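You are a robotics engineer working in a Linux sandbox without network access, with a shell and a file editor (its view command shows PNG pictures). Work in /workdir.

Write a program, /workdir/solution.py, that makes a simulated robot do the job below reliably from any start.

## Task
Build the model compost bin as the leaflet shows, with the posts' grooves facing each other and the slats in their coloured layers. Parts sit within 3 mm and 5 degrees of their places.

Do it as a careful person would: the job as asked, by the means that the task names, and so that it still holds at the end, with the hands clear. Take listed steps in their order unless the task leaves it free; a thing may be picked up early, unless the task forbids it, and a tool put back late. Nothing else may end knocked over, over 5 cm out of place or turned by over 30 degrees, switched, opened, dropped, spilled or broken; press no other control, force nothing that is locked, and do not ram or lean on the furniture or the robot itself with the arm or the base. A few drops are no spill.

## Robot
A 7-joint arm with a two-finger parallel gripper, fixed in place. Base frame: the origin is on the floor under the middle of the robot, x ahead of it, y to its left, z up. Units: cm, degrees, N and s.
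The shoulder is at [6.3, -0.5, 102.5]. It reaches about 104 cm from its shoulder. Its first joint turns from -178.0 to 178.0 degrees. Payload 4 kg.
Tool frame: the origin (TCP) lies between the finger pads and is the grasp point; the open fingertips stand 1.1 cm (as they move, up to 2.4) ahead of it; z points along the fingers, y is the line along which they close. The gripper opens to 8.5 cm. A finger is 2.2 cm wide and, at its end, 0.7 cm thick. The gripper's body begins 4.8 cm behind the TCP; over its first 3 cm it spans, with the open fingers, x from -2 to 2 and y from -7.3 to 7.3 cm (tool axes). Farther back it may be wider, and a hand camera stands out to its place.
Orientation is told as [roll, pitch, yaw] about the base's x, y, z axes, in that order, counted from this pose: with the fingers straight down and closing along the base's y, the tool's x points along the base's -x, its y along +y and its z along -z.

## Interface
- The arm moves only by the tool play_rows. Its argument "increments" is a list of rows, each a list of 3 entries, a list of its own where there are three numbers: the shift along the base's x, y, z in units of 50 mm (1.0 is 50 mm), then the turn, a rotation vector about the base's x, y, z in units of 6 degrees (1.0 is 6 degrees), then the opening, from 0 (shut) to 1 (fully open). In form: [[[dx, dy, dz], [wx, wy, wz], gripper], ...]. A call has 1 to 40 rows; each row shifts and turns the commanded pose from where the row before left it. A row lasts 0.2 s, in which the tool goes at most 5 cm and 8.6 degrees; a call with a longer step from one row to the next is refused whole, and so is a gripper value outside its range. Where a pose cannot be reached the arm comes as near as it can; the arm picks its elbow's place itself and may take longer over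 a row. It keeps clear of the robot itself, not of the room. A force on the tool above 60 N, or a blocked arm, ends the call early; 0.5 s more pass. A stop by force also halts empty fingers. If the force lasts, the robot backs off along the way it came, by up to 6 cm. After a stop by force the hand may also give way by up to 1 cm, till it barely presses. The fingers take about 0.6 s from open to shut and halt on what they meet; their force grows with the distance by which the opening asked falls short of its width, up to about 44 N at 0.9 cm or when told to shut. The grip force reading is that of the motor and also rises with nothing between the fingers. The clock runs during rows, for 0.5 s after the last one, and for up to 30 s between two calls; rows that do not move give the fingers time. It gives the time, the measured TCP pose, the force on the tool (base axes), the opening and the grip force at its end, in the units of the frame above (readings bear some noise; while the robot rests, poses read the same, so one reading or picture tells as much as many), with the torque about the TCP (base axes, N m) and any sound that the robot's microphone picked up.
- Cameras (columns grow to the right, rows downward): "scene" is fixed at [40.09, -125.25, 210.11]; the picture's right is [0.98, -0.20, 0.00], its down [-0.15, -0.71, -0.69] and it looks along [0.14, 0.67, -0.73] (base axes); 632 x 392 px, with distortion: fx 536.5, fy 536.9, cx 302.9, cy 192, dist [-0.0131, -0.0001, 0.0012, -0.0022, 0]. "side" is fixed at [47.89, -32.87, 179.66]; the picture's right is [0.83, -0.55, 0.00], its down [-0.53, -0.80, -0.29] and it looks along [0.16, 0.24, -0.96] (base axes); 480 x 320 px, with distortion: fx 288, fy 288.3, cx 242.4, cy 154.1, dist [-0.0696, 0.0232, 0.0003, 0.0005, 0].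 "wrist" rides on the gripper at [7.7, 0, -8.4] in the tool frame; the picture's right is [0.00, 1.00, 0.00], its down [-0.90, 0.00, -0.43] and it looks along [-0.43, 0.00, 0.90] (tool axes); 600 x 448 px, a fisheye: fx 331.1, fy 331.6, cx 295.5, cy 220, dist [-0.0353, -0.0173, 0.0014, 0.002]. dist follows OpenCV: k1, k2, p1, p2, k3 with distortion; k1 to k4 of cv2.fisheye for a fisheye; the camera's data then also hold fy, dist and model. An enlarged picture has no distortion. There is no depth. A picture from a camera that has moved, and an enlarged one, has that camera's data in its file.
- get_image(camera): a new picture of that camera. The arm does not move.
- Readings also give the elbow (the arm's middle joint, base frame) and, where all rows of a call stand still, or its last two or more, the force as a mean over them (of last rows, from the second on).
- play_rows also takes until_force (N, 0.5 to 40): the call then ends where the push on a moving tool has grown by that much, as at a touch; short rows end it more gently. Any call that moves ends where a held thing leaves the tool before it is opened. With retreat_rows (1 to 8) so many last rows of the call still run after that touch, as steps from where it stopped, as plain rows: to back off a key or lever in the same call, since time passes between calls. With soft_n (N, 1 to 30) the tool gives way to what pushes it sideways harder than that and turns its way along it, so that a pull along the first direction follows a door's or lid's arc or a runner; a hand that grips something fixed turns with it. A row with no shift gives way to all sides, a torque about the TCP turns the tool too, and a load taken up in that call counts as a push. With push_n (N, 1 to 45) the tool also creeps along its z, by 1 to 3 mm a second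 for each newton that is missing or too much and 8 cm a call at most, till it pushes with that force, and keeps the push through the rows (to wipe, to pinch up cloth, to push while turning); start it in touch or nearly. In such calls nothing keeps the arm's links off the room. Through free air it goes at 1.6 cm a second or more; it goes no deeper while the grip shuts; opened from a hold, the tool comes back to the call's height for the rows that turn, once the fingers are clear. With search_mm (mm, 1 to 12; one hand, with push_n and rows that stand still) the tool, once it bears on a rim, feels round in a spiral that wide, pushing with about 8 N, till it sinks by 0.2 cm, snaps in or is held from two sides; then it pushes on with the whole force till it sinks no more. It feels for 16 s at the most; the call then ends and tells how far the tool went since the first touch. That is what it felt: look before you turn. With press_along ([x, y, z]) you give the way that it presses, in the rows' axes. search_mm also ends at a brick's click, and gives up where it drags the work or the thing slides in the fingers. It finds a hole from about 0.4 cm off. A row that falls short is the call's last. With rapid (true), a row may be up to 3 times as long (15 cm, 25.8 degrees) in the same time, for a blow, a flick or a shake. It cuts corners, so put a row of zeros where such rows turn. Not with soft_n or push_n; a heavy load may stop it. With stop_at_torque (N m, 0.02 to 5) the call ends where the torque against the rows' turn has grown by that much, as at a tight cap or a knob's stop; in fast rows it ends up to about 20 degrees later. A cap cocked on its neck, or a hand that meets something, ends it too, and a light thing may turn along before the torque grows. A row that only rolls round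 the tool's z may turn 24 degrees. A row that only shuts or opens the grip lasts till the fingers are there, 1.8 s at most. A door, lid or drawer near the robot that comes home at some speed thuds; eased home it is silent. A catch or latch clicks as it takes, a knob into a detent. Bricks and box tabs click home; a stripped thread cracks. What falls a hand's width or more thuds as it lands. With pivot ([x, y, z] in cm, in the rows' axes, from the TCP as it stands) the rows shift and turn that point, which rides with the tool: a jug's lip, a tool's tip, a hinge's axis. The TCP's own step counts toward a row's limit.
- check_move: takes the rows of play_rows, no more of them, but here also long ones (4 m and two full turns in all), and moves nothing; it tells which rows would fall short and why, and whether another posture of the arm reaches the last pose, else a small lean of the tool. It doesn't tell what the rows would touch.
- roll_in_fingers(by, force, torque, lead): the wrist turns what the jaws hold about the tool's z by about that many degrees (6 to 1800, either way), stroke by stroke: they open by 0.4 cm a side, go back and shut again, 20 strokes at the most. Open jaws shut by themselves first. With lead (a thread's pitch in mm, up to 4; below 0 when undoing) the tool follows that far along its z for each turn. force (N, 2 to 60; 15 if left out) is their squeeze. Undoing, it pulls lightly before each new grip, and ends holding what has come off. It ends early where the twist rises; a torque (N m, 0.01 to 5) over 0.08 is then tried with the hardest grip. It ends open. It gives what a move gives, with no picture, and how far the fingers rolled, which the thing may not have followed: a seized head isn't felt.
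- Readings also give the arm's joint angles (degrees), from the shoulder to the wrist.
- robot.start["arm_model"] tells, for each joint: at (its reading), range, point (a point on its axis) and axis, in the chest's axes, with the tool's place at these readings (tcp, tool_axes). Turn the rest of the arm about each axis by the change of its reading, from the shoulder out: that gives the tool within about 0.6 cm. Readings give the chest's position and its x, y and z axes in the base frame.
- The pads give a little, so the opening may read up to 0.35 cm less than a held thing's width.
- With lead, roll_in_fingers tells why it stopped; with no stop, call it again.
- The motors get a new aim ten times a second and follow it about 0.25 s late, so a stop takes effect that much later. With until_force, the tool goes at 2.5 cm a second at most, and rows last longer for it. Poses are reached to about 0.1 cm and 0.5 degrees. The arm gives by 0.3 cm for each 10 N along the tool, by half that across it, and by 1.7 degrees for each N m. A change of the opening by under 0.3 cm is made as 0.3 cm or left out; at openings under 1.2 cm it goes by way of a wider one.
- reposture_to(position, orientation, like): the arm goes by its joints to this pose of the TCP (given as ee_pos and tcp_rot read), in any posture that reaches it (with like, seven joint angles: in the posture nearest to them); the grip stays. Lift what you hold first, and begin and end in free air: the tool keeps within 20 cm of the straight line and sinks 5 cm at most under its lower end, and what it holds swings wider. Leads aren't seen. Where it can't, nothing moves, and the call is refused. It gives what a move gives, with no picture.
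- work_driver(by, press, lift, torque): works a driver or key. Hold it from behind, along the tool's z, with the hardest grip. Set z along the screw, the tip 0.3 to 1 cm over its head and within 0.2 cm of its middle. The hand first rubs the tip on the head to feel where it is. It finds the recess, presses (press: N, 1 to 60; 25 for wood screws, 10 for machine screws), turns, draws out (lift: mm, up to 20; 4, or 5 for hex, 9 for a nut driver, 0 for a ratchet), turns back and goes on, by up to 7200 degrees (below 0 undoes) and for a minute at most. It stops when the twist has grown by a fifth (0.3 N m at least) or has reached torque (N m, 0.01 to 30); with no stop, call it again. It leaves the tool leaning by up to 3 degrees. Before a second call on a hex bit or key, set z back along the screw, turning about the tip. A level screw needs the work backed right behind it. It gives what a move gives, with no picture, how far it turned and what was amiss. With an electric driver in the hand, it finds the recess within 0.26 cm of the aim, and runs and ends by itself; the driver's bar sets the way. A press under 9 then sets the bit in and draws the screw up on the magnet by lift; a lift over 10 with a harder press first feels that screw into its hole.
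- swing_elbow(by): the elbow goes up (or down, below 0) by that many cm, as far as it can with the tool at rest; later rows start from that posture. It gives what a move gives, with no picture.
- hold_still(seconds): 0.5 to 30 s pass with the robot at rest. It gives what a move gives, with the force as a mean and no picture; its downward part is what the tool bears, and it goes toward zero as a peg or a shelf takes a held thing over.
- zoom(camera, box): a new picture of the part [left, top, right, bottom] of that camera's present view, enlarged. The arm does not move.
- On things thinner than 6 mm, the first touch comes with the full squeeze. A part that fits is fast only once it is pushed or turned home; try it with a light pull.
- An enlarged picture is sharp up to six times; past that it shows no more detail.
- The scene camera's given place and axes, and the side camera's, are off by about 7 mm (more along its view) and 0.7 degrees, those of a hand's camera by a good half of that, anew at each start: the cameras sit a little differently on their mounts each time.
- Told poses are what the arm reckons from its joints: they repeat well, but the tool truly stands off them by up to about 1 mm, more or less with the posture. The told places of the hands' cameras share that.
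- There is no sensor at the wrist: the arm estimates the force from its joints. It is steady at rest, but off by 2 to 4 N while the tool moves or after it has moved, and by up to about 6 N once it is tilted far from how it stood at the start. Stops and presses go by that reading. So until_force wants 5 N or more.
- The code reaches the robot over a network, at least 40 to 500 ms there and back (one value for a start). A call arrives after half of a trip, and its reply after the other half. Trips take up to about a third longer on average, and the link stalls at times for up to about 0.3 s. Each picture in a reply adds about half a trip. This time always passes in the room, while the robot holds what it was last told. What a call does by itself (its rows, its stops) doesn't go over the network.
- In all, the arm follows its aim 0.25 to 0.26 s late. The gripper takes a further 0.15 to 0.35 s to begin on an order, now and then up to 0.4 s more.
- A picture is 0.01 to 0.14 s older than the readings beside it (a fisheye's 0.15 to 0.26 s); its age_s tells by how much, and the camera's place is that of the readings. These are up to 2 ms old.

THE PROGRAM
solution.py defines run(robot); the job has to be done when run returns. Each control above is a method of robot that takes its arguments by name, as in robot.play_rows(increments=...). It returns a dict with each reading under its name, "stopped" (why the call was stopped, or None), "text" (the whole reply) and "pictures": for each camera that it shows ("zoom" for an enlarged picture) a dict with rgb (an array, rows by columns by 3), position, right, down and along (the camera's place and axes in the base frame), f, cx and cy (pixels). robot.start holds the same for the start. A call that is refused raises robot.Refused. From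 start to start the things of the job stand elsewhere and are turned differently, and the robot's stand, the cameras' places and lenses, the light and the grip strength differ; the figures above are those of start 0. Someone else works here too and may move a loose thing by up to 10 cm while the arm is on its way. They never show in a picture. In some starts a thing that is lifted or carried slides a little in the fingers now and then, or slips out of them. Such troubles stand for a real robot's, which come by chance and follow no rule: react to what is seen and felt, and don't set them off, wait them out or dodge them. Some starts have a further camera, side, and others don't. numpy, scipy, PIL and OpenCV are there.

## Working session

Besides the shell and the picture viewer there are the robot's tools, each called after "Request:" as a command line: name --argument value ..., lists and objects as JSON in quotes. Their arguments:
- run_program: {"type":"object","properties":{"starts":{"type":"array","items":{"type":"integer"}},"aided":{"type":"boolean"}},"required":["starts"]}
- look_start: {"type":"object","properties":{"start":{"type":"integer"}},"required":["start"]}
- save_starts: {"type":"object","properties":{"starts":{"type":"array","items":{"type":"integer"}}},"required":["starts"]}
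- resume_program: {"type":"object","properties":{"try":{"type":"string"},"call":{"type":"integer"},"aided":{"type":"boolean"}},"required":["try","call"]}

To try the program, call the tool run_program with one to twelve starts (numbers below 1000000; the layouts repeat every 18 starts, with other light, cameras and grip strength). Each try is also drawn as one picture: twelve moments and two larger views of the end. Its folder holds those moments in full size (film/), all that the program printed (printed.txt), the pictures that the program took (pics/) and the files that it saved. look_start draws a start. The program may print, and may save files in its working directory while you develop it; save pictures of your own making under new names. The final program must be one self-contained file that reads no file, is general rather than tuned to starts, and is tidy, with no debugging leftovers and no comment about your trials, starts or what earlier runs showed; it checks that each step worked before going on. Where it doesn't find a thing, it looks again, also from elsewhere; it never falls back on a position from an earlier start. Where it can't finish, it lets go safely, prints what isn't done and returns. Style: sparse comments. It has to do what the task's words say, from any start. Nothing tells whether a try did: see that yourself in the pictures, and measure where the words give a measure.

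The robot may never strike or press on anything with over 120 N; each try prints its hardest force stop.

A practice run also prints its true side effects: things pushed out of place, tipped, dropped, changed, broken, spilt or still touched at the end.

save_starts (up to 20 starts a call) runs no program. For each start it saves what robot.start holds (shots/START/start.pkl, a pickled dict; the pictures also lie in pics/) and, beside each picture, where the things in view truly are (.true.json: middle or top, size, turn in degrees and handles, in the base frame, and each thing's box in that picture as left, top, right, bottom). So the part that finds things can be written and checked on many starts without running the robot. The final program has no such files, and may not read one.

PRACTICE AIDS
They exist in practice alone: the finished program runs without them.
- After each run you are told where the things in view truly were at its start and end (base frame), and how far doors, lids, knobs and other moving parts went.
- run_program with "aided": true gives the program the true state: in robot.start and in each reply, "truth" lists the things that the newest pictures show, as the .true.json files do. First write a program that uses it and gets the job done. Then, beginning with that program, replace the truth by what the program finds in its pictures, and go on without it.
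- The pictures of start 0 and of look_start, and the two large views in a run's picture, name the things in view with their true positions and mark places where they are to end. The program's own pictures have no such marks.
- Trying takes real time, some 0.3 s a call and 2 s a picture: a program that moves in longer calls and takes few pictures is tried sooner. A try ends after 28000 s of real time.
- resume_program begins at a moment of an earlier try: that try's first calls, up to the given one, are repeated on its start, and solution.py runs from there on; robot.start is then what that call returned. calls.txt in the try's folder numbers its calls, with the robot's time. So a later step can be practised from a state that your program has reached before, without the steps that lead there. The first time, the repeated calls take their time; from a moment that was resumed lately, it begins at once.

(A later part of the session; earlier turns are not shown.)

View /workdir/view/m_scene_0.png

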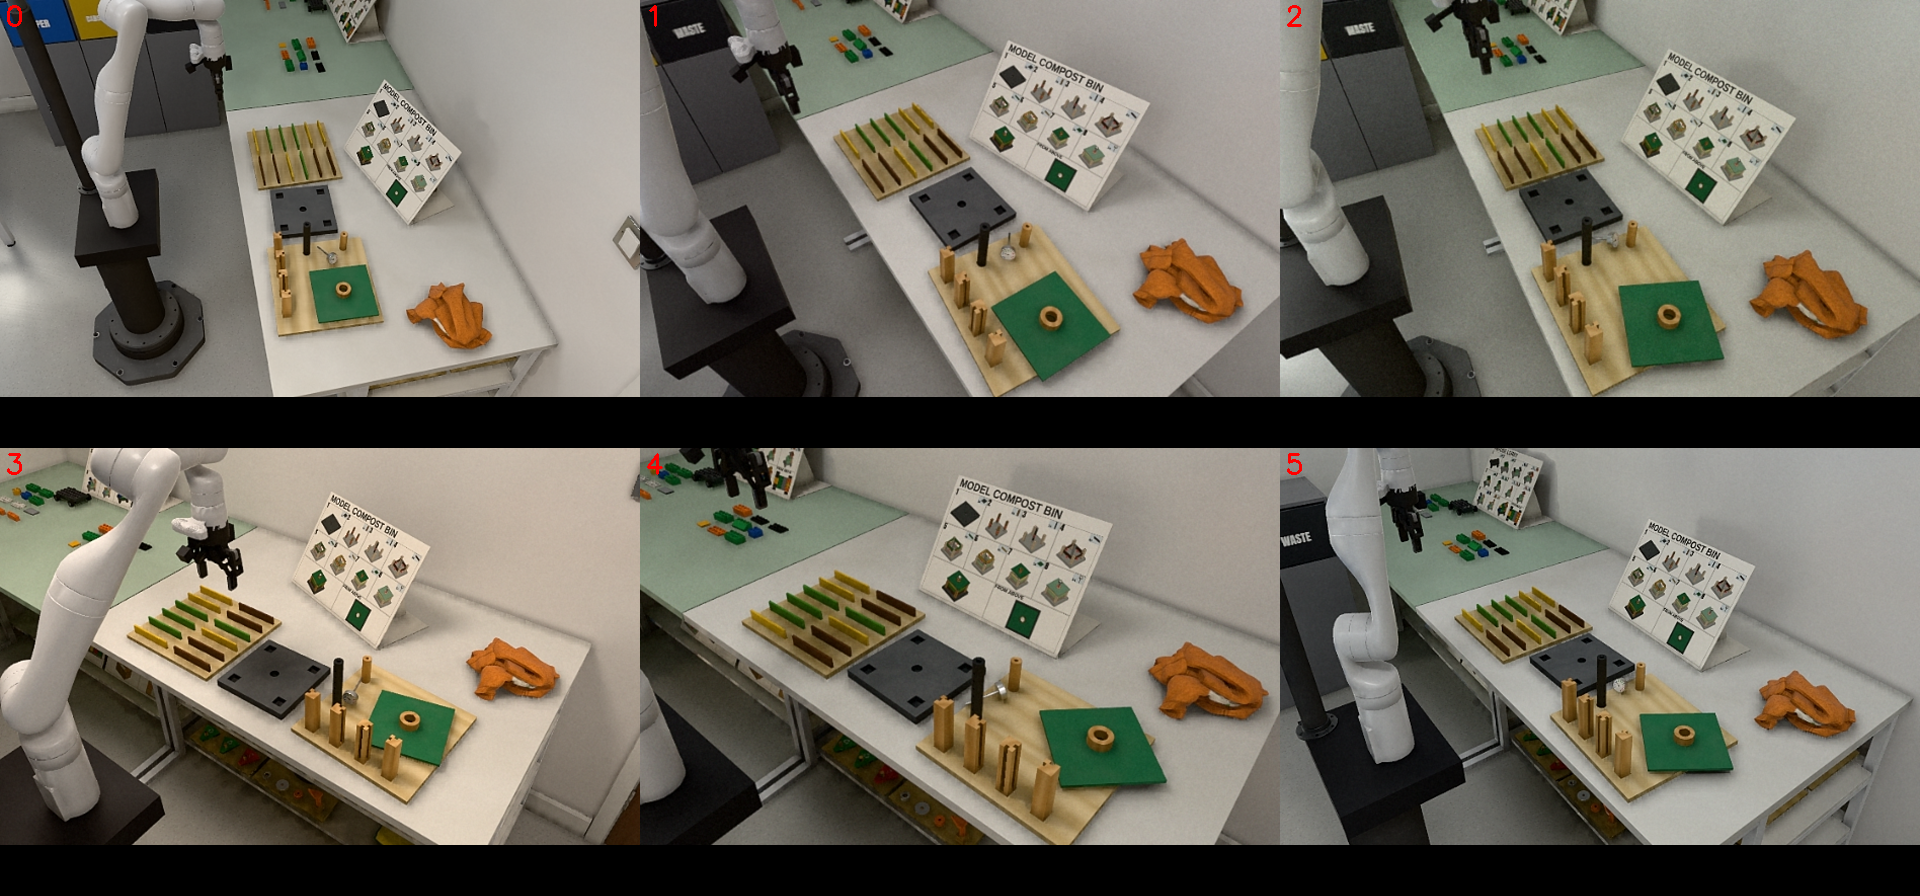

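View /workdir/view/m_scene_1.png

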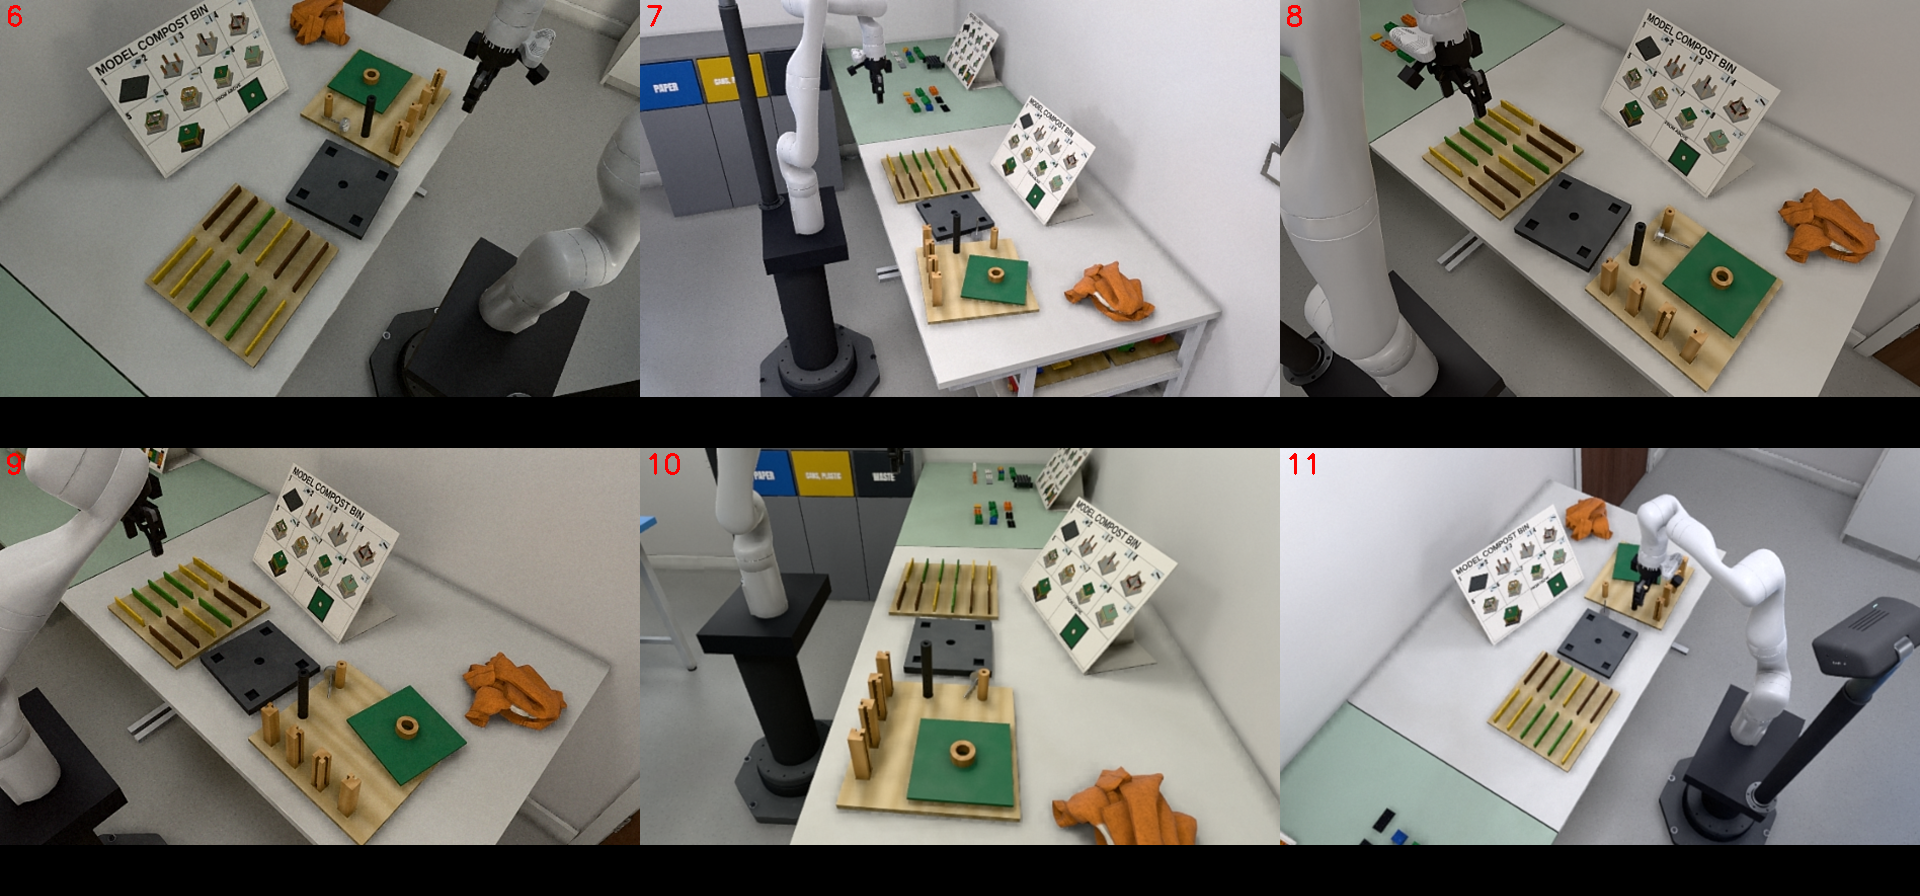

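View /workdir/view/m_scene_2.png

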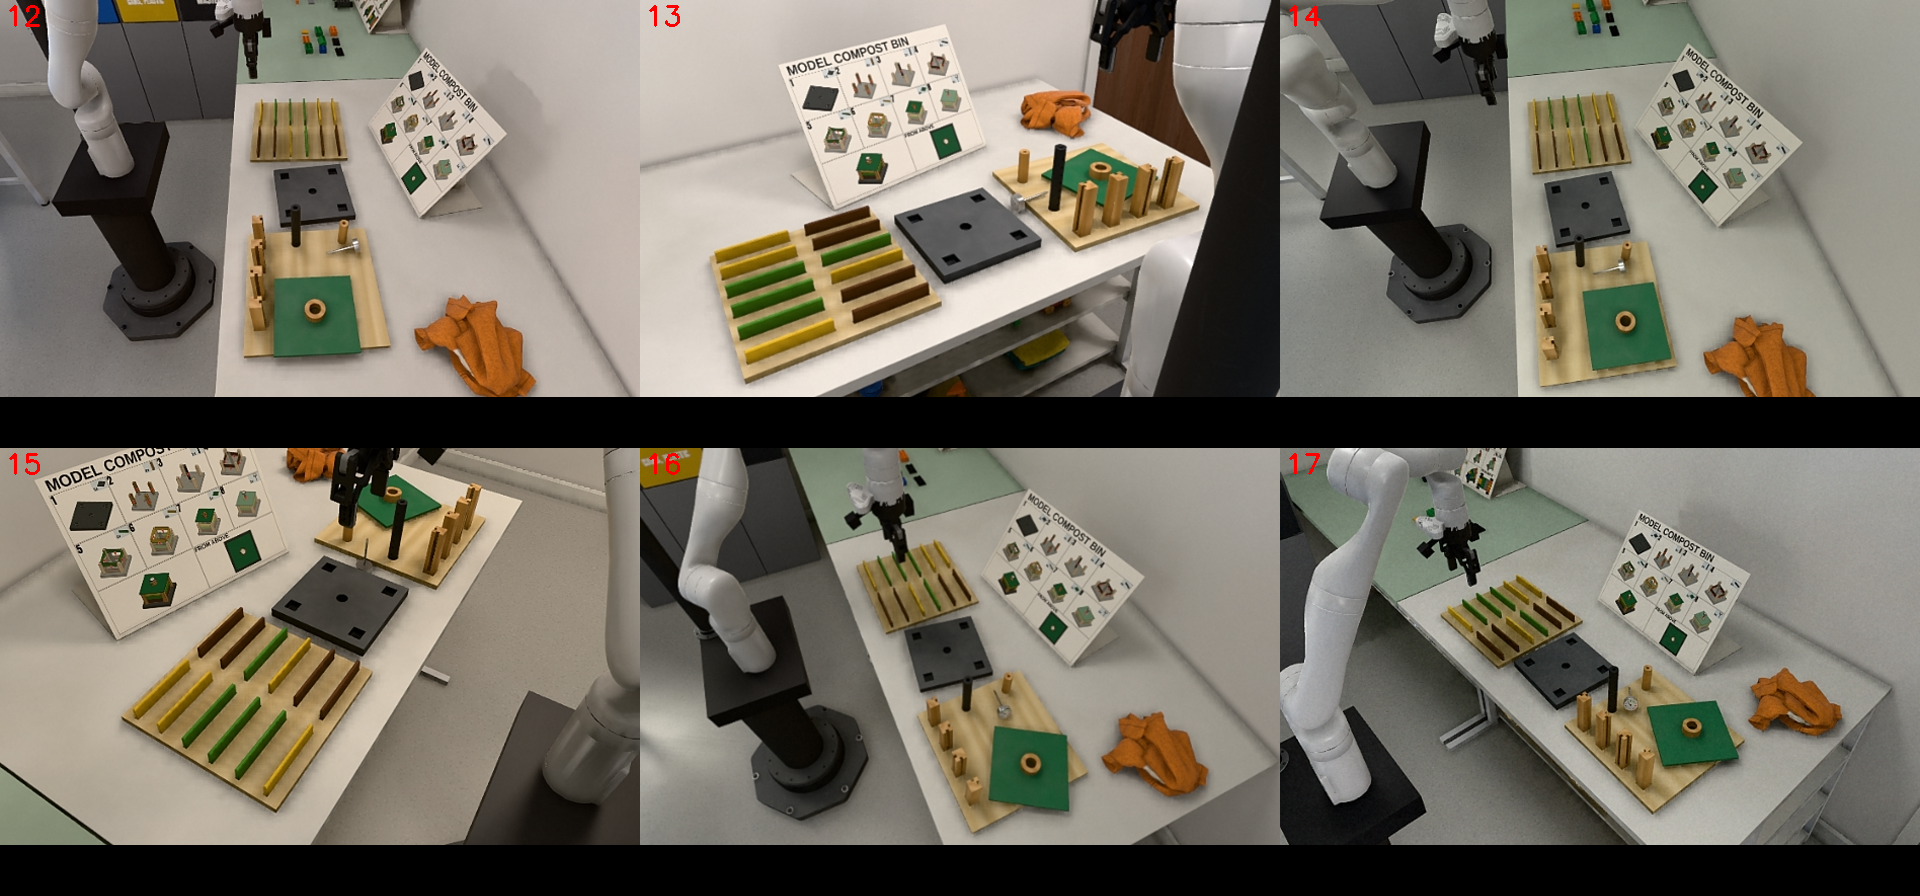

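```bash
cd /workdir; cat > solution.py <<'E'
import numpy as np, cv2, pickle
from scipy.spatial.transform import Rotation as Rot
R0=np.diag([-1.,1,-1])
def rot(r): return Rot.from_euler('xyz',r,degrees=True).as_matrix()@R0
class A:
    def __init__(s,robot):
        s.r=robot; s.last=robot.start; s.p=np.array(s.last['ee_pos'],float); s.R=rot(s.last['tcp_rot']); s.g=1.0
    def go(s,p,rpy,g=None):
        p=np.array(p,float); R=rot(rpy); g=s.g if g is None else g
        w=Rot.from_matrix(R@s.R.T).as_rotvec(degrees=True); d=p-s.p
        n=int(max(1,np.ceil(np.linalg.norm(d)/4),np.ceil(np.linalg.norm(w)/8)))
        rows=[[list(d/n/5),list(w/n/6),g]]*n+[[[0,0,0],[0,0,0],g]]
        s.last=s.r.play_rows(increments=rows); s.p=p; s.R=R; s.g=g
        print(s.last['text']); print(list(s.last['pictures']) if 'pictures' in s.last else None)
def run(robot):
    a=A(robot)
    print([m for m in dir(robot) if not m.startswith('_')])
    print(robot.start.keys())
    for t in robot.start.get('truth',[]): print(t)
    a.go([66,5,105],[0,-25,0])
    r=robot.get_image(camera='wrist'); print(r['text'])
    r=robot.zoom(camera='wrist',box=[150,150,450,374]); print(r['text']); print({k:(v if k!='rgb' else v.shape) for k,v in r['pictures']['zoom'].items()})
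    a.go([62,-33,102],[0,0,0])
    r=robot.get_image(camera='wrist')
    for t in r.get('truth',[]): print(t)
    r=robot.zoom(camera='wrist',box=[150,150,450,374])
    for t in r.get('truth',[]): print(t)
E
```

```text
(no output)
```

Request:
run_program --starts '[0]' --aided true

```text
start 0: the program ran to its end; ended at 8 s after 6 calls; force stops 0; side effects: none; picture: runs/002_start0/film.png
truly, at the start (base frame, cm): compost bin base middle [64.1, -9.5, 75.1], turned -94.0 degrees; brown slat middle [73.5, 11.0, 76.0], turned -90.0 degrees; brown slat middle [78.5, 11.0, 76.0], turned -90.0 degrees; brown slat middle [53.5, 11.0, 76.0], turned -90.0 degrees; brown slat middle [58.5, 11.0, 76.0], turned -90.0 degrees; green slat middle [58.5, 26.7, 76.0], turned -90.0 degrees; green slat middle [63.5, 26.7, 76.0], turned -90.0 degrees; green slat middle [68.5, 26.7, 76.0], turned -90.0 degrees; green slat middle [68.5, 11.0, 76.0], turned -90.0 degrees; yellow slat middle [53.5, 26.7, 76.0], turned -90.0 degrees; yellow slat middle [78.5, 26.7, 76.0], turned -90.0 degrees; yellow slat middle [63.5, 11.0, 76.0], turned -90.0 degrees; yellow slat middle [73.5, 26.7, 76.0], turned -90.0 degrees; grooved post middle [53.0, -26.0, 79.9], turned -3.0 degrees; grooved post middle [52.7, -32.8, 79.9], turned -93.0 degrees; grooved post middle [52.3, -39.6, 79.9], turned 177.0 degrees
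truly, at the end (base frame, cm): compost bin base middle [64.1, -9.5, 75.1], turned -94.0 degrees; brown slat middle [73.5, 11.0, 76.0], turned -90.0 degrees; brown slat middle [78.5, 11.0, 76.0], turned -90.0 degrees; brown slat middle [53.5, 11.0, 76.0], turned -90.0 degrees; brown slat middle [58.5, 11.0, 76.0], turned -90.0 degrees; green slat middle [58.5, 26.7, 76.0], turned -90.0 degrees; green slat middle [63.5, 26.7, 76.0], turned -90.0 degrees; green slat middle [68.5, 26.7, 76.0], turned -90.0 degrees; green slat middle [68.5, 11.0, 76.0], turned -90.0 degrees; yellow slat middle [53.5, 26.7, 76.0], turned -90.0 degrees; yellow slat middle [78.5, 26.7, 76.0], turned -90.0 degrees; yellow slat middle [63.5, 11.0, 76.0], turned -90.0 degrees; yellow slat middle [73.5, 26.7, 76.0], turned -90.0 degrees; grooved post middle [53.0, -26.0, 79.9], turned -3.0 degrees; grooved post middle [52.7, -32.8, 79.9], turned -93.0 degrees; grooved post middle [52.3, -39.6, 79.9], turned 177.0 degrees
[53.0, -26.0, 79.9], 'size': [2.4, 2.4, 11.1], 'yaw': -3.0, 'tilt': 0, 'foot_top_z': [74.4, 85.5]}
{'name': 'grooved post', 'centre': [52.7, -32.8, 79.9], 'size': [2.4, 2.4, 11.1], 'yaw': -93.0, 'tilt': 0, 'foot_top_z': [74.4, 85.5]}
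{'name': 'grooved post', 'centre': [52.3, -39.6, 79.9], 'size': [2.4, 2.4, 11.1], 'yaw': 177.0, 'tilt': 0, 'foot_top_z': [74.4, 85.5]}
{'name': 'compost bin base', 'centre': [64.1, -9.5, 75.1], 'size': [20.0, 20.0, 2.2], 'yaw': -94.0, 'tilt': 0, 'foot_top_z': [74.0, 76.2]}
{'name': 'brown slat', 'centre': [73.5, 11.0, 76.0], 'size': [12.7, 0.6, 3.2], 'yaw': -90.0, 'tilt': 0, 'foot_top_z': [74.4, 77.6]}
{'name': 'brown slat', 'centre': [78.5, 11.0, 76.0], 'size': [12.7, 0.6, 3.2], 'yaw': -90.0, 'tilt': 0, 'foot_top_z': [74.4, 77.6]}
{'name': 'brown slat', 'centre': [53.5, 11.0, 76.0], 'size': [12.7, 0.6, 3.2], 'yaw': -90.0, 'tilt': 0, 'foot_top_z': [74.4, 77.6]}
{'name': 'brown slat', 'centre': [58.5, 11.0, 76.0], 'size': [12.7, 0.6, 3.2], 'yaw': -90.0, 'tilt': 0, 'foot_top_z': [74.4, 77.6]}
{'name': 'green slat', 'centre': [58.5, 26.7, 76.0], 'size': [12.7, 0.6, 3.2], 'yaw': -90.0, 'tilt': 0, 'foot_top_z': [74.4, 77.6]}
{'name': 'green slat', 'centre': [63.5, 26.7, 76.0], 'size': [12.7, 0.6, 3.2], 'yaw': -90.0, 'tilt': 0, 'foot_top_z': [74.4, 77.6]}
{'name': 'green slat', 'centre': [68.5, 26.7, 76.0], 'size': [12.7, 0.6, 3.2], 'yaw': -90.0, 'tilt': 0, 'foot_top_z': [74.4, 77.6]}
{'name': 'green slat', 'centre': [68.5, 11.0, 76.0], 'size': [12.7, 0.6, 3.2], 'yaw': -90.0, 'tilt': 0, 'foot_top_z': [74.4, 77.6]}
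{'name': 'yellow slat', 'centre': [53.5, 26.7, 76.0], 'size': [12.7, 0.6, 3.2], 'yaw': -90.0, 'tilt': 0, 'foot_top_z': [74.4, 77.6]}
{'name': 'yellow slat', 'centre': [78.5, 26.7, 76.0], 'size': [12.7, 0.6, 3.2], 'yaw': -90.0, 'tilt': 0, 'foot_top_z': [74.4, 77.6]}
{'name': 'yellow slat', 'centre': [63.5, 11.0, 76.0], 'size': [12.7, 0.6, 3.2], 'yaw': -90.0, 'tilt': 0, 'foot_top_z': [74.4, 77.6]}
{'name': 'yellow slat', 'centre': [73.5, 26.7, 76.0], 'size': [12.7, 0.6, 3.2], 'yaw': -90.0, 'tilt': 0, 'foot_top_z': [74.4, 77.6]}
{'name': 'grooved post', 'centre': [53.0, -26.0, 79.9], 'size': [2.4, 2.4, 11.1], 'yaw': -3.0, 'tilt': 0, 'foot_top_z': [74.4, 85.5]}
{'name': 'grooved post', 'centre': [52.7, -32.8, 79.9], 'size': [2.4, 2.4, 11.1], 'yaw': -93.0, 'tilt': 0, 'foot_top_z': [74.4, 85.5]}
{'name': 'grooved post', 'centre': [52.3, -39.6, 79.9], 'size': [2.4, 2.4, 11.1], 'yaw': 177.0, 'tilt': 0, 'foot_top_z': [74.4, 85.5]}
```

```bash
cd /workdir; ls -R runs/002_start0; cat runs/002_start0/calls.txt; grep -v "slat\|'name'" runs/002_start0/printed.txt
```

```text
runs/002_start0:
calls.txt
film
film.png
pics
printed.txt
solution.py

runs/002_start0/film:
00_0s.png
01_0s.png
02_0s.png
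03_7s.png
04_7s.png
05_7s.png
06_7s.png
07_7s.png
08_7s.png
09_8s.png
10_8s.png
11_8s.png

runs/002_start0/pics:
000_scene.json
000_scene.png
000_side.json
000_side.png
000_wrist.json
000_wrist.png
002_wrist.json
002_wrist.png
003_zoom.json
003_zoom.png
006_wrist.json
006_wrist.png
007_zoom.json
007_zoom.png
1 2.6 s play_rows
2 2.7 s get_image
3 2.9 s zoom
4 7.2 s play_rows
5 7.3 s get_image
6 7.5 s zoom
['Refused', 'start']
dict_keys(['stopped', 'text', 'time_s', 'ee_pos', 'tcp_rot', 'force', 'wrist_torque', 'grip_width', 'finger_force', 'joint angles', 'elbow', 'chest position', 'chest axes', 'truth', 'pictures', 'arm_model'])
time_s: 2.6
ee_pos: [66.02, 4.98, 105.01]
tcp_rot: [0.0, -25.1, 0.2]
force: [-0.3, 0.7, -0.6]
wrist_torque: [0.01, -0.27, -0.04]
grip_width: 8.52
finger_force: 0.1
joint angles: [1.8, 23.7, -6.2, 81.2, 6.9, 50.4, 170.0]
elbow: [22.91, 0.0, 141.0]
joints allow a turn about the tool's z of: [360.0, -40.0]
chest position: [-0.01, 0.01, 102.48]
chest axes: [[1.0, -0.0001, 0.0], [0.0001, 1.0, 0.0], [0.0, 0.0, 1.0]]
[]
taken
1.67 times; it has an f, cx and cy of its own
{'position': array([ 55.47,   4.98, 109.51]), 'right': array([-0.0034,  1.    ,  0.0013]), 'down': array([0.6339, 0.0011, 0.7734]), 'along': array([ 0.7734,  0.0034, -0.6339]), 'f': 552.2, 'cx': 288.9, 'cy': 209.9, 'age_s': 0.209, 'rgb': (600, 600, 3)}
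time_s: 7.2
ee_pos: [62.66, -26.26, 102.49]
tcp_rot: [0.0, -4.6, -0.2]
force: [0.4, -0.9, -0.6]
wrist_torque: [0.23, 0.03, 0.02]
grip_width: 8.52
finger_force: 0.1
joint angles: [-43.4, 71.8, -117.4, 45.3, 96.2, 117.4, 175.2]
elbow: [33.91, -28.41, 116.11]
out of reach, approached as far as the arm can: row 9 (row 9: joint 6, 7 at its end (1 is at the shoulder); short by 2.9 cm and 2.0 degrees)
joints allow a turn about the tool's z of: [350.0, 0.0]
chest position: [-0.01, 0.01, 102.48]
chest axes: [[1.0, 0.0, 0.0], [0.0, 1.0, 0.0], [0.0, 0.0, 1.0]]
[]
```

View /workdir/runs/002_start0/film.png

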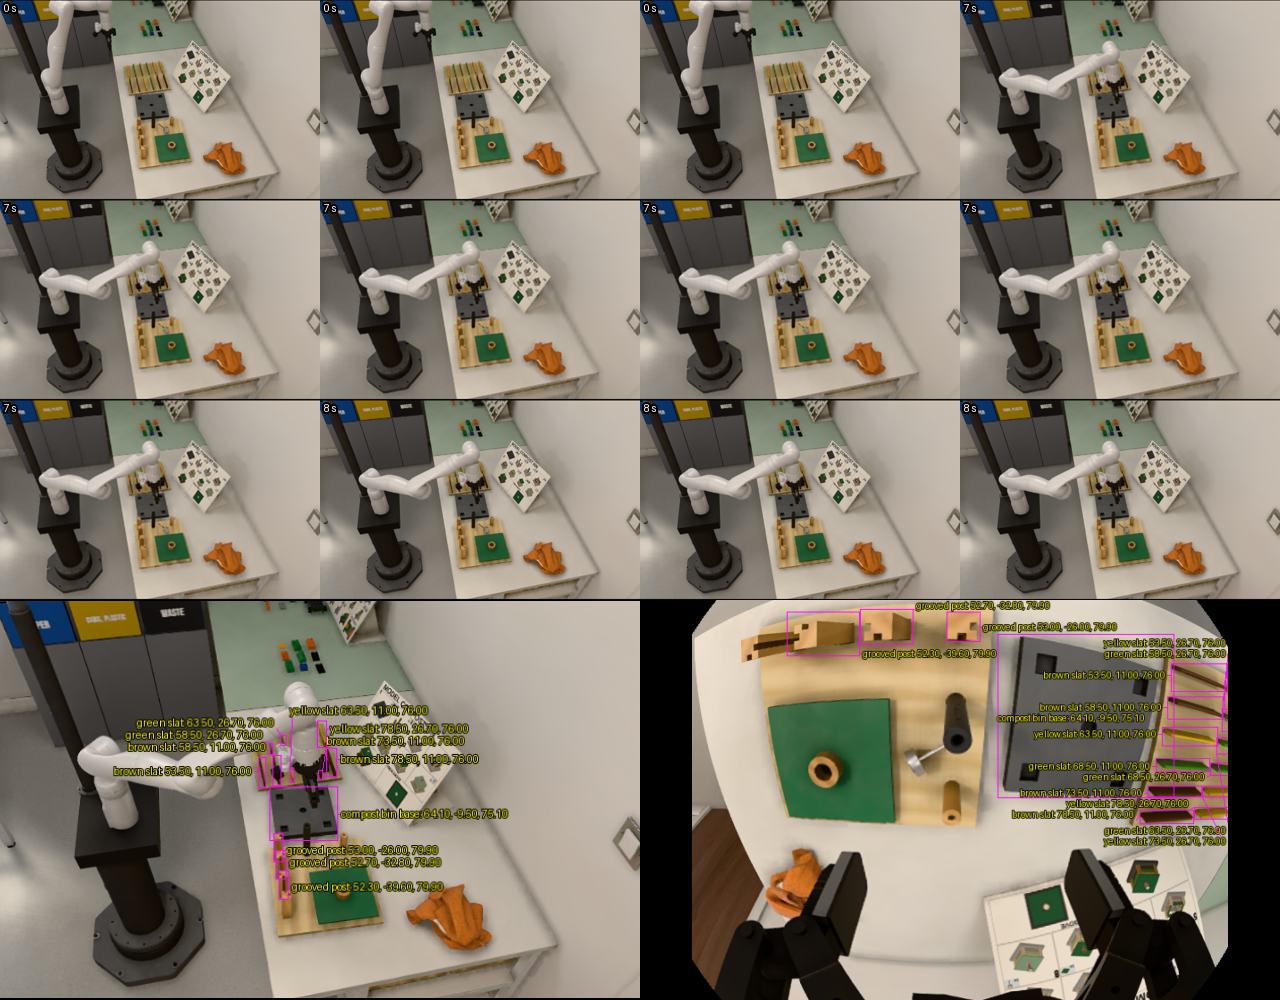

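View /workdir/runs/002_start0/pics/002_wrist.png

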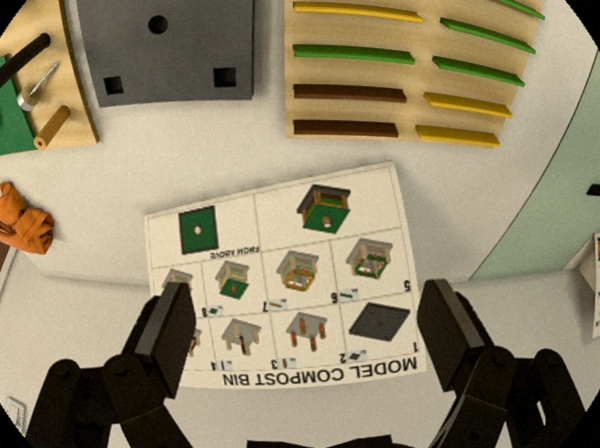

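View /workdir/runs/002_start0/pics/003_zoom.png

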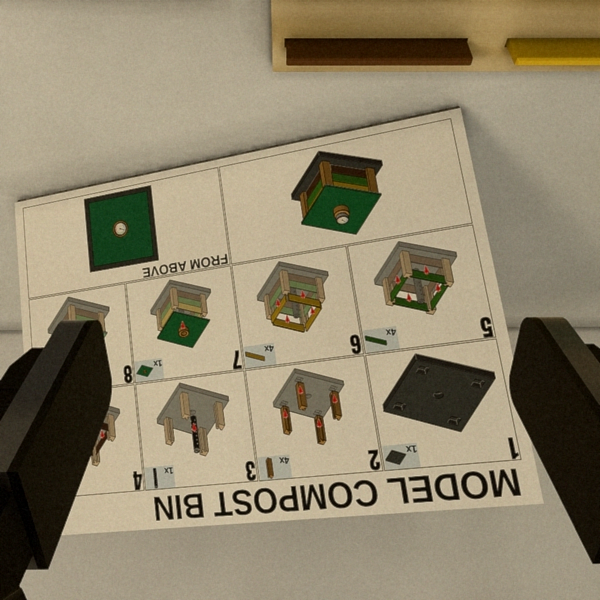

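View /workdir/runs/002_start0/pics/007_zoom.png

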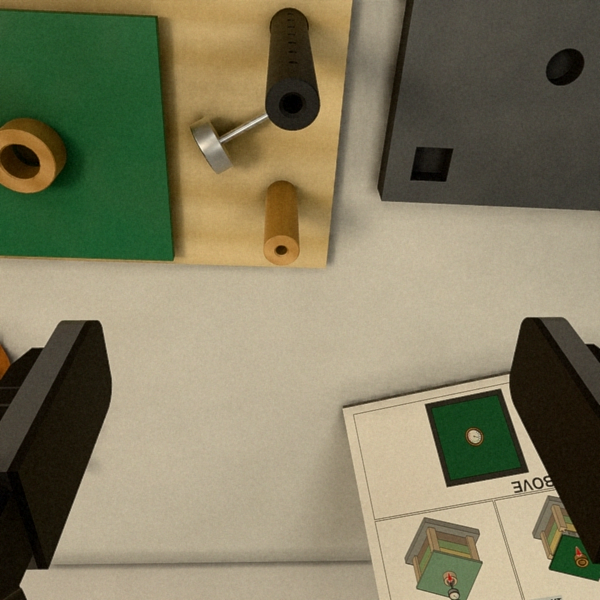

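```bash
cd /workdir; cat > devlib.py <<'E'
import numpy as np, cv2, pickle
from scipy.spatial.transform import Rotation as Rot
R0=np.diag([-1.,1,-1])
def rot(r): return Rot.from_euler('xyz',r,degrees=True).as_matrix()@R0
def project(c,P):
    P=np.atleast_2d(np.array(P,float))-c['position']
    x=P@c['right']; y=P@c['down']; z=P@c['along']
    a,b=x/z,y/z
    if c.get('model')=='fisheye':
        r=np.hypot(a,b)+1e-12; t=np.arctan2(np.hypot(x,y),z); k=c['dist']
        td=t*(1+k[0]*t**2+k[1]*t**4+k[2]*t**6+k[3]*t**8); h=np.hypot(x,y)+1e-12
        a,b=x/h*td,y/h*td
    return np.stack([c['f']*a+c['cx'],c.get('fy',c['f'])*b+c['cy']],1)
class A:
    def __init__(s,robot):
        s.r=robot; s.last=robot.start; s.p=np.array(s.last['ee_pos'],float); s.R=rot(s.last['tcp_rot']); s.g=1.0
    def go(s,p,rpy,g=None,**kw):
        p=np.array(p,float); R=rot(rpy); g=s.g if g is None else g
        w=Rot.from_matrix(R@s.R.T).as_rotvec(degrees=True); d=p-s.p
        n=int(max(1,np.ceil(np.linalg.norm(d)/4),np.ceil(np.linalg.norm(w)/8)))
        rows=[[list(d/n/5),list(w/n/6),g]]*n+[[[0,0,0],[0,0,0],g]]*2
        s.last=s.r.play_rows(increments=rows,**kw); s.p=p; s.R=R; s.g=g
        print(s.last['text'].replace('\n',' | '))
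    def pic(s):
        s.c=s.r.get_image(camera='wrist')['pictures']['wrist']; return s.c
    def zoom(s,P,half):
        u,v=project(s.c,P)[0]
        box=[int(u-half),int(v-half),int(u+half),int(v+half)]
        try:
            r=s.r.zoom(camera='wrist',box=box); print(box,r['text'],{k:(v if k!='rgb' else v.shape) for k,v in r['pictures']['zoom'].items()})
        except s.r.Refused as e: print('refused',box,e)
E
cat devlib.py > solution.py; cat >> solution.py <<'E'
def run(robot):
    a=A(robot)
    a.go([66,8,104],[0,-42,0])
    a.pic()
    for b in ([150,40,300,190],[290,40,440,190],[150,150,300,300],[290,150,440,300]):
        robot.zoom(camera='wrist',box=b)
    a.go([60,8,105],[0,0,-60])
    a.go([60,-10,100],[0,0,-120])
    a.go([62,-10,92],[0,0,-180])
    a.pic(); a.zoom([64.1,-9.5,76.2],170)
    a.go([62,-10,100],[0,0,-180])
    a.go([48,-29,96],[0,0,-180])
    a.pic(); a.zoom([53,-26,85.5],60); a.zoom([52.7,-32.8,85.5],60)
    a.go([62,-29,96],[0,0,-180])
    a.pic(); a.zoom([63,-26,82],110); a.zoom([67,-30,76],70); a.zoom([68,-42,77],140)
E
```

```text
(no output)
```

Request:
run_program --starts '[0]' --aided true

```text
start 0: the program ran to its end; ended at 19 s after 21 calls; force stops 0; side effects: none; picture: runs/003_start0/film.png
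truly, at the start (base frame, cm): compost bin base middle [64.1, -9.5, 75.1], turned -94.0 degrees; brown slat middle [73.5, 11.0, 76.0], turned -90.0 degrees; brown slat middle [78.5, 11.0, 76.0], turned -90.0 degrees; brown slat middle [53.5, 11.0, 76.0], turned -90.0 degrees; brown slat middle [58.5, 11.0, 76.0], turned -90.0 degrees; green slat middle [58.5, 26.7, 76.0], turned -90.0 degrees; green slat middle [63.5, 26.7, 76.0], turned -90.0 degrees; green slat middle [68.5, 26.7, 76.0], turned -90.0 degrees; green slat middle [68.5, 11.0, 76.0], turned -90.0 degrees; yellow slat middle [53.5, 26.7, 76.0], turned -90.0 degrees; yellow slat middle [78.5, 26.7, 76.0], turned -90.0 degrees; yellow slat middle [63.5, 11.0, 76.0], turned -90.0 degrees; yellow slat middle [73.5, 26.7, 76.0], turned -90.0 degrees; grooved post middle [53.0, -26.0, 79.9], turned -3.0 degrees; grooved post middle [52.7, -32.8, 79.9], turned -93.0 degrees; grooved post middle [52.3, -39.6, 79.9], turned 177.0 degrees
truly, at the end (base frame, cm): compost bin base middle [64.1, -9.5, 75.1], turned -94.0 degrees; brown slat middle [73.5, 11.0, 76.0], turned -90.0 degrees; brown slat middle [78.5, 11.0, 76.0], turned -90.0 degrees; brown slat middle [53.5, 11.0, 76.0], turned -90.0 degrees; brown slat middle [58.5, 11.0, 76.0], turned -90.0 degrees; green slat middle [58.5, 26.7, 76.0], turned -90.0 degrees; green slat middle [63.5, 26.7, 76.0], turned -90.0 degrees; green slat middle [68.5, 26.7, 76.0], turned -90.0 degrees; green slat middle [68.5, 11.0, 76.0], turned -90.0 degrees; yellow slat middle [53.5, 26.7, 76.0], turned -90.0 degrees; yellow slat middle [78.5, 26.7, 76.0], turned -90.0 degrees; yellow slat middle [63.5, 11.0, 76.0], turned -90.0 degrees; yellow slat middle [73.5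, 26.7, 76.0], turned -90.0 degrees; grooved post middle [53.0, -26.0, 79.9], turned -3.0 degrees; grooved post middle [52.7, -32.8, 79.9], turned -93.0 degrees; grooved post middle [52.3, -39.6, 79.9], turned 177.0 degrees
] | joints allow a turn about the tool's z of: [220.0, -170.0] | chest position: [-0.01, 0.01, 102.48] | chest axes: [[1.0, 0.0, 0.0], [0.0, 1.0, 0.0], [0.0, 0.0, 1.0]]
time_s: 15.8 | ee_pos: [48.0, -29.04, 96.04] | tcp_rot: [0.0, 0.0, 179.9] | force: [0.7, -0.8, -0.8] | mean force: [0.28, -0.95, -0.27] | wrist_torque: [0.34, 0.12, -0.1] | grip_width: 8.52 | finger_force: 0.0 | joint angles: [-14.3, 33.7, 34.7, 81.1, -19.4, 71.3, 50.6] | elbow: [28.69, -6.49, 137.29] | joints allow a turn about the tool's z of: [260.0, -180.0] | chest position: [-0.01, 0.01, 102.48] | chest axes: [[1.0, 0.0, 0.0], [0.0, 1.0, 0.0], [0.0, 0.0, 1.0]]
[183, 60, 303, 180] 4.15 times; it has an f, cx and cy of its own {'position': array([ 55.71, -29.03, 104.61]), 'right': array([-0.001 , -1.    , -0.0011]), 'down': array([-9.028e-01,  5.000e-04,  4.300e-01]), 'along': array([-0.43  ,  0.0014, -0.9028]), 'f': 1373.2, 'cx': 552.6, 'cy': 766.1, 'age_s': 0.19, 'rgb': (600, 600, 3)}
[300, 65, 420, 185] 4.14 times; it has an f, cx and cy of its own {'position': array([ 55.72, -29.03, 104.61]), 'right': array([-0.0011, -1.    , -0.0011]), 'down': array([-9.028e-01,  6.000e-04,  4.300e-01]), 'along': array([-0.43  ,  0.0014, -0.9028]), 'f': 1370.4, 'cx': -9.4, 'cy': 744.9, 'age_s': 0.204, 'rgb': (600, 600, 3)}
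time_s: 18.2 | ee_pos: [62.05, -29.05, 96.02] | tcp_rot: [0.0, -0.1, 179.9] | force: [0.0, -1.3, -1.2] | mean force: [0.28, -1.29, -0.02] | wrist_torque: [0.25, -0.19, -0.01] | grip_width: 8.52 | finger_force: 0.1 | joint angles: [-16.0, 50.8, 32.5, 47.2, -24.6, 87.2, 39.2] | elbow: [37.4, -9.69, 128.79] | joints allow a turn about the tool's z of: [230.0, -150.0] | chest position: [-0.01, 0.01, 102.48] | chest axes: [[1.0, 0.0, 0.0], [0.0, 1.0, 0.0], [0.0, 0.0, 1.0]]
[143, 59, 363, 279] 2.30 times; it has an f, cx and cy of its own {'position': array([ 69.74, -29.04, 104.58]), 'right': array([-0.001 , -1.    , -0.0016]), 'down': array([-9.027e-01,  2.000e-04,  4.304e-01]), 'along': array([-0.4304,  0.0018, -0.9027]), 'f': 761.3, 'cx': 426.0, 'cy': 449.8, 'age_s': 0.191, 'rgb': (600, 600, 3)}
[237, 34, 377, 174] 3.50 times; it has an f, cx and cy of its own {'position': array([ 69.74, -29.05, 104.58]), 'right': array([-0.001 , -1.    , -0.0015]), 'down': array([-9.027e-01,  3.000e-04,  4.303e-01]), 'along': array([-0.4303,  0.0018, -0.9027]), 'f': 1159.8, 'cx': 250.9, 'cy': 762.0, 'age_s': 0.194, 'rgb': (600, 600, 3)}
refused [302, -36, 582, 243] -36 is not a number from 0 to 448
```

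```bash
cd /workdir; ls runs/003_start0/pics; cat > mont.py <<'E'
import sys,cv2,numpy as np
# usage: mont.py out cols [--rot] [--h H] files...
a=sys.argv[1:]; out=a[0]; cols=int(a[1]); a=a[2:]
rot='--rot' in a; a=[x for x in a if x!='--rot']
H=600
if '--h' in a: i=a.index('--h'); H=int(a[i+1]); del a[i:i+2]
ims=[]
for f in a:
    im=cv2.imread(f)
    if rot: im=im[::-1,::-1].copy()
    s=H/im.shape[0]; im=cv2.resize(im,None,fx=s,fy=s,interpolation=cv2.INTER_AREA if s<1 else cv2.INTER_CUBIC)
    cv2.putText(im,f.split('/')[-1],(4,16),0,0.5,(0,0,255),1); ims.append(im)
W=max(i.shape[1] for i in ims); H=max(i.shape[0] for i in ims)
rows=(len(ims)+cols-1)//cols
M=np.zeros((rows*H,cols*W,3),np.uint8)
for k,im in enumerate(ims): M[k//cols*H:k//cols*H+im.shape[0],k%cols*W:k%cols*W+im.shape[1]]=im
cv2.imwrite(out,M)
E
cd runs/003_start0/pics; Z=($(ls *zoom.png)); python3 /workdir/mont.py /workdir/view/a.png 2 --rot ${Z[3]} ${Z[2]} ${Z[1]} ${Z[0]}; python3 /workdir/mont.py /workdir/view/b.png 3 ${Z[@]:4} $(ls *wrist.png | tail -1); grep -o "joint angles: [^|]*\|joints allow[^|]*\|ee_pos[^|]*" ../printed.txt
```

```text
000_scene.json
000_scene.png
000_side.json
000_side.png
000_wrist.json
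000_wrist.png
002_wrist.json
002_wrist.png
003_zoom.json
003_zoom.png
004_zoom.json
004_zoom.png
005_zoom.json
005_zoom.png
006_zoom.json
006_zoom.png
012_wrist.json
012_wrist.png
015_wrist.json
015_wrist.png
016_zoom.json
016_zoom.png
017_zoom.json
017_zoom.png
020_wrist.json
020_wrist.png
021_zoom.json
021_zoom.png
022_zoom.json
022_zoom.png
ee_pos: [66.04, 7.93, 104.03] 
joint angles: [9.5, 17.8, -2.3, 101.7, 24.0, 20.8, 149.1] 
joints allow a turn about the tool's z of: [360.0, -60.0] 
ee_pos: [60.06, 7.93, 105.04] 
joint angles: [10.8, 33.5, 5.2, 59.4, -2.7, 87.3, 113.6] 
joints allow a turn about the tool's z of: [320.0, -70.0] 
ee_pos: [60.02, -10.03, 100.08] 
joint angles: [-0.5, 35.4, 19.7, 66.5, -11.6, 80.0, 78.8] 
joints allow a turn about the tool's z of: [280.0, -110.0] 
ee_pos: [62.03, -10.05, 92.06] 
joint angles: [6.3, 43.3, 32.8, 70.9, -23.1, 72.2, 26.3] 
joints allow a turn about the tool's z of: [220.0, -200.0] 
ee_pos: [62.01, -10.01, 100.09] 
joint angles: [5.3, 39.7, 33.1, 61.7, -20.7, 83.9, 23.7] 
joints allow a turn about the tool's z of: [220.0, -170.0] 
ee_pos: [48.0, -29.04, 96.04] 
joint angles: [-14.3, 33.7, 34.7, 81.1, -19.4, 71.3, 50.6] 
joints allow a turn about the tool's z of: [260.0, -180.0] 
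ee_pos: [62.05, -29.05, 96.02] 
joint angles: [-16.0, 50.8, 32.5, 47.2, -24.6, 87.2, 39.2] 
joints allow a turn about the tool's z of: [230.0, -150.0] 
```

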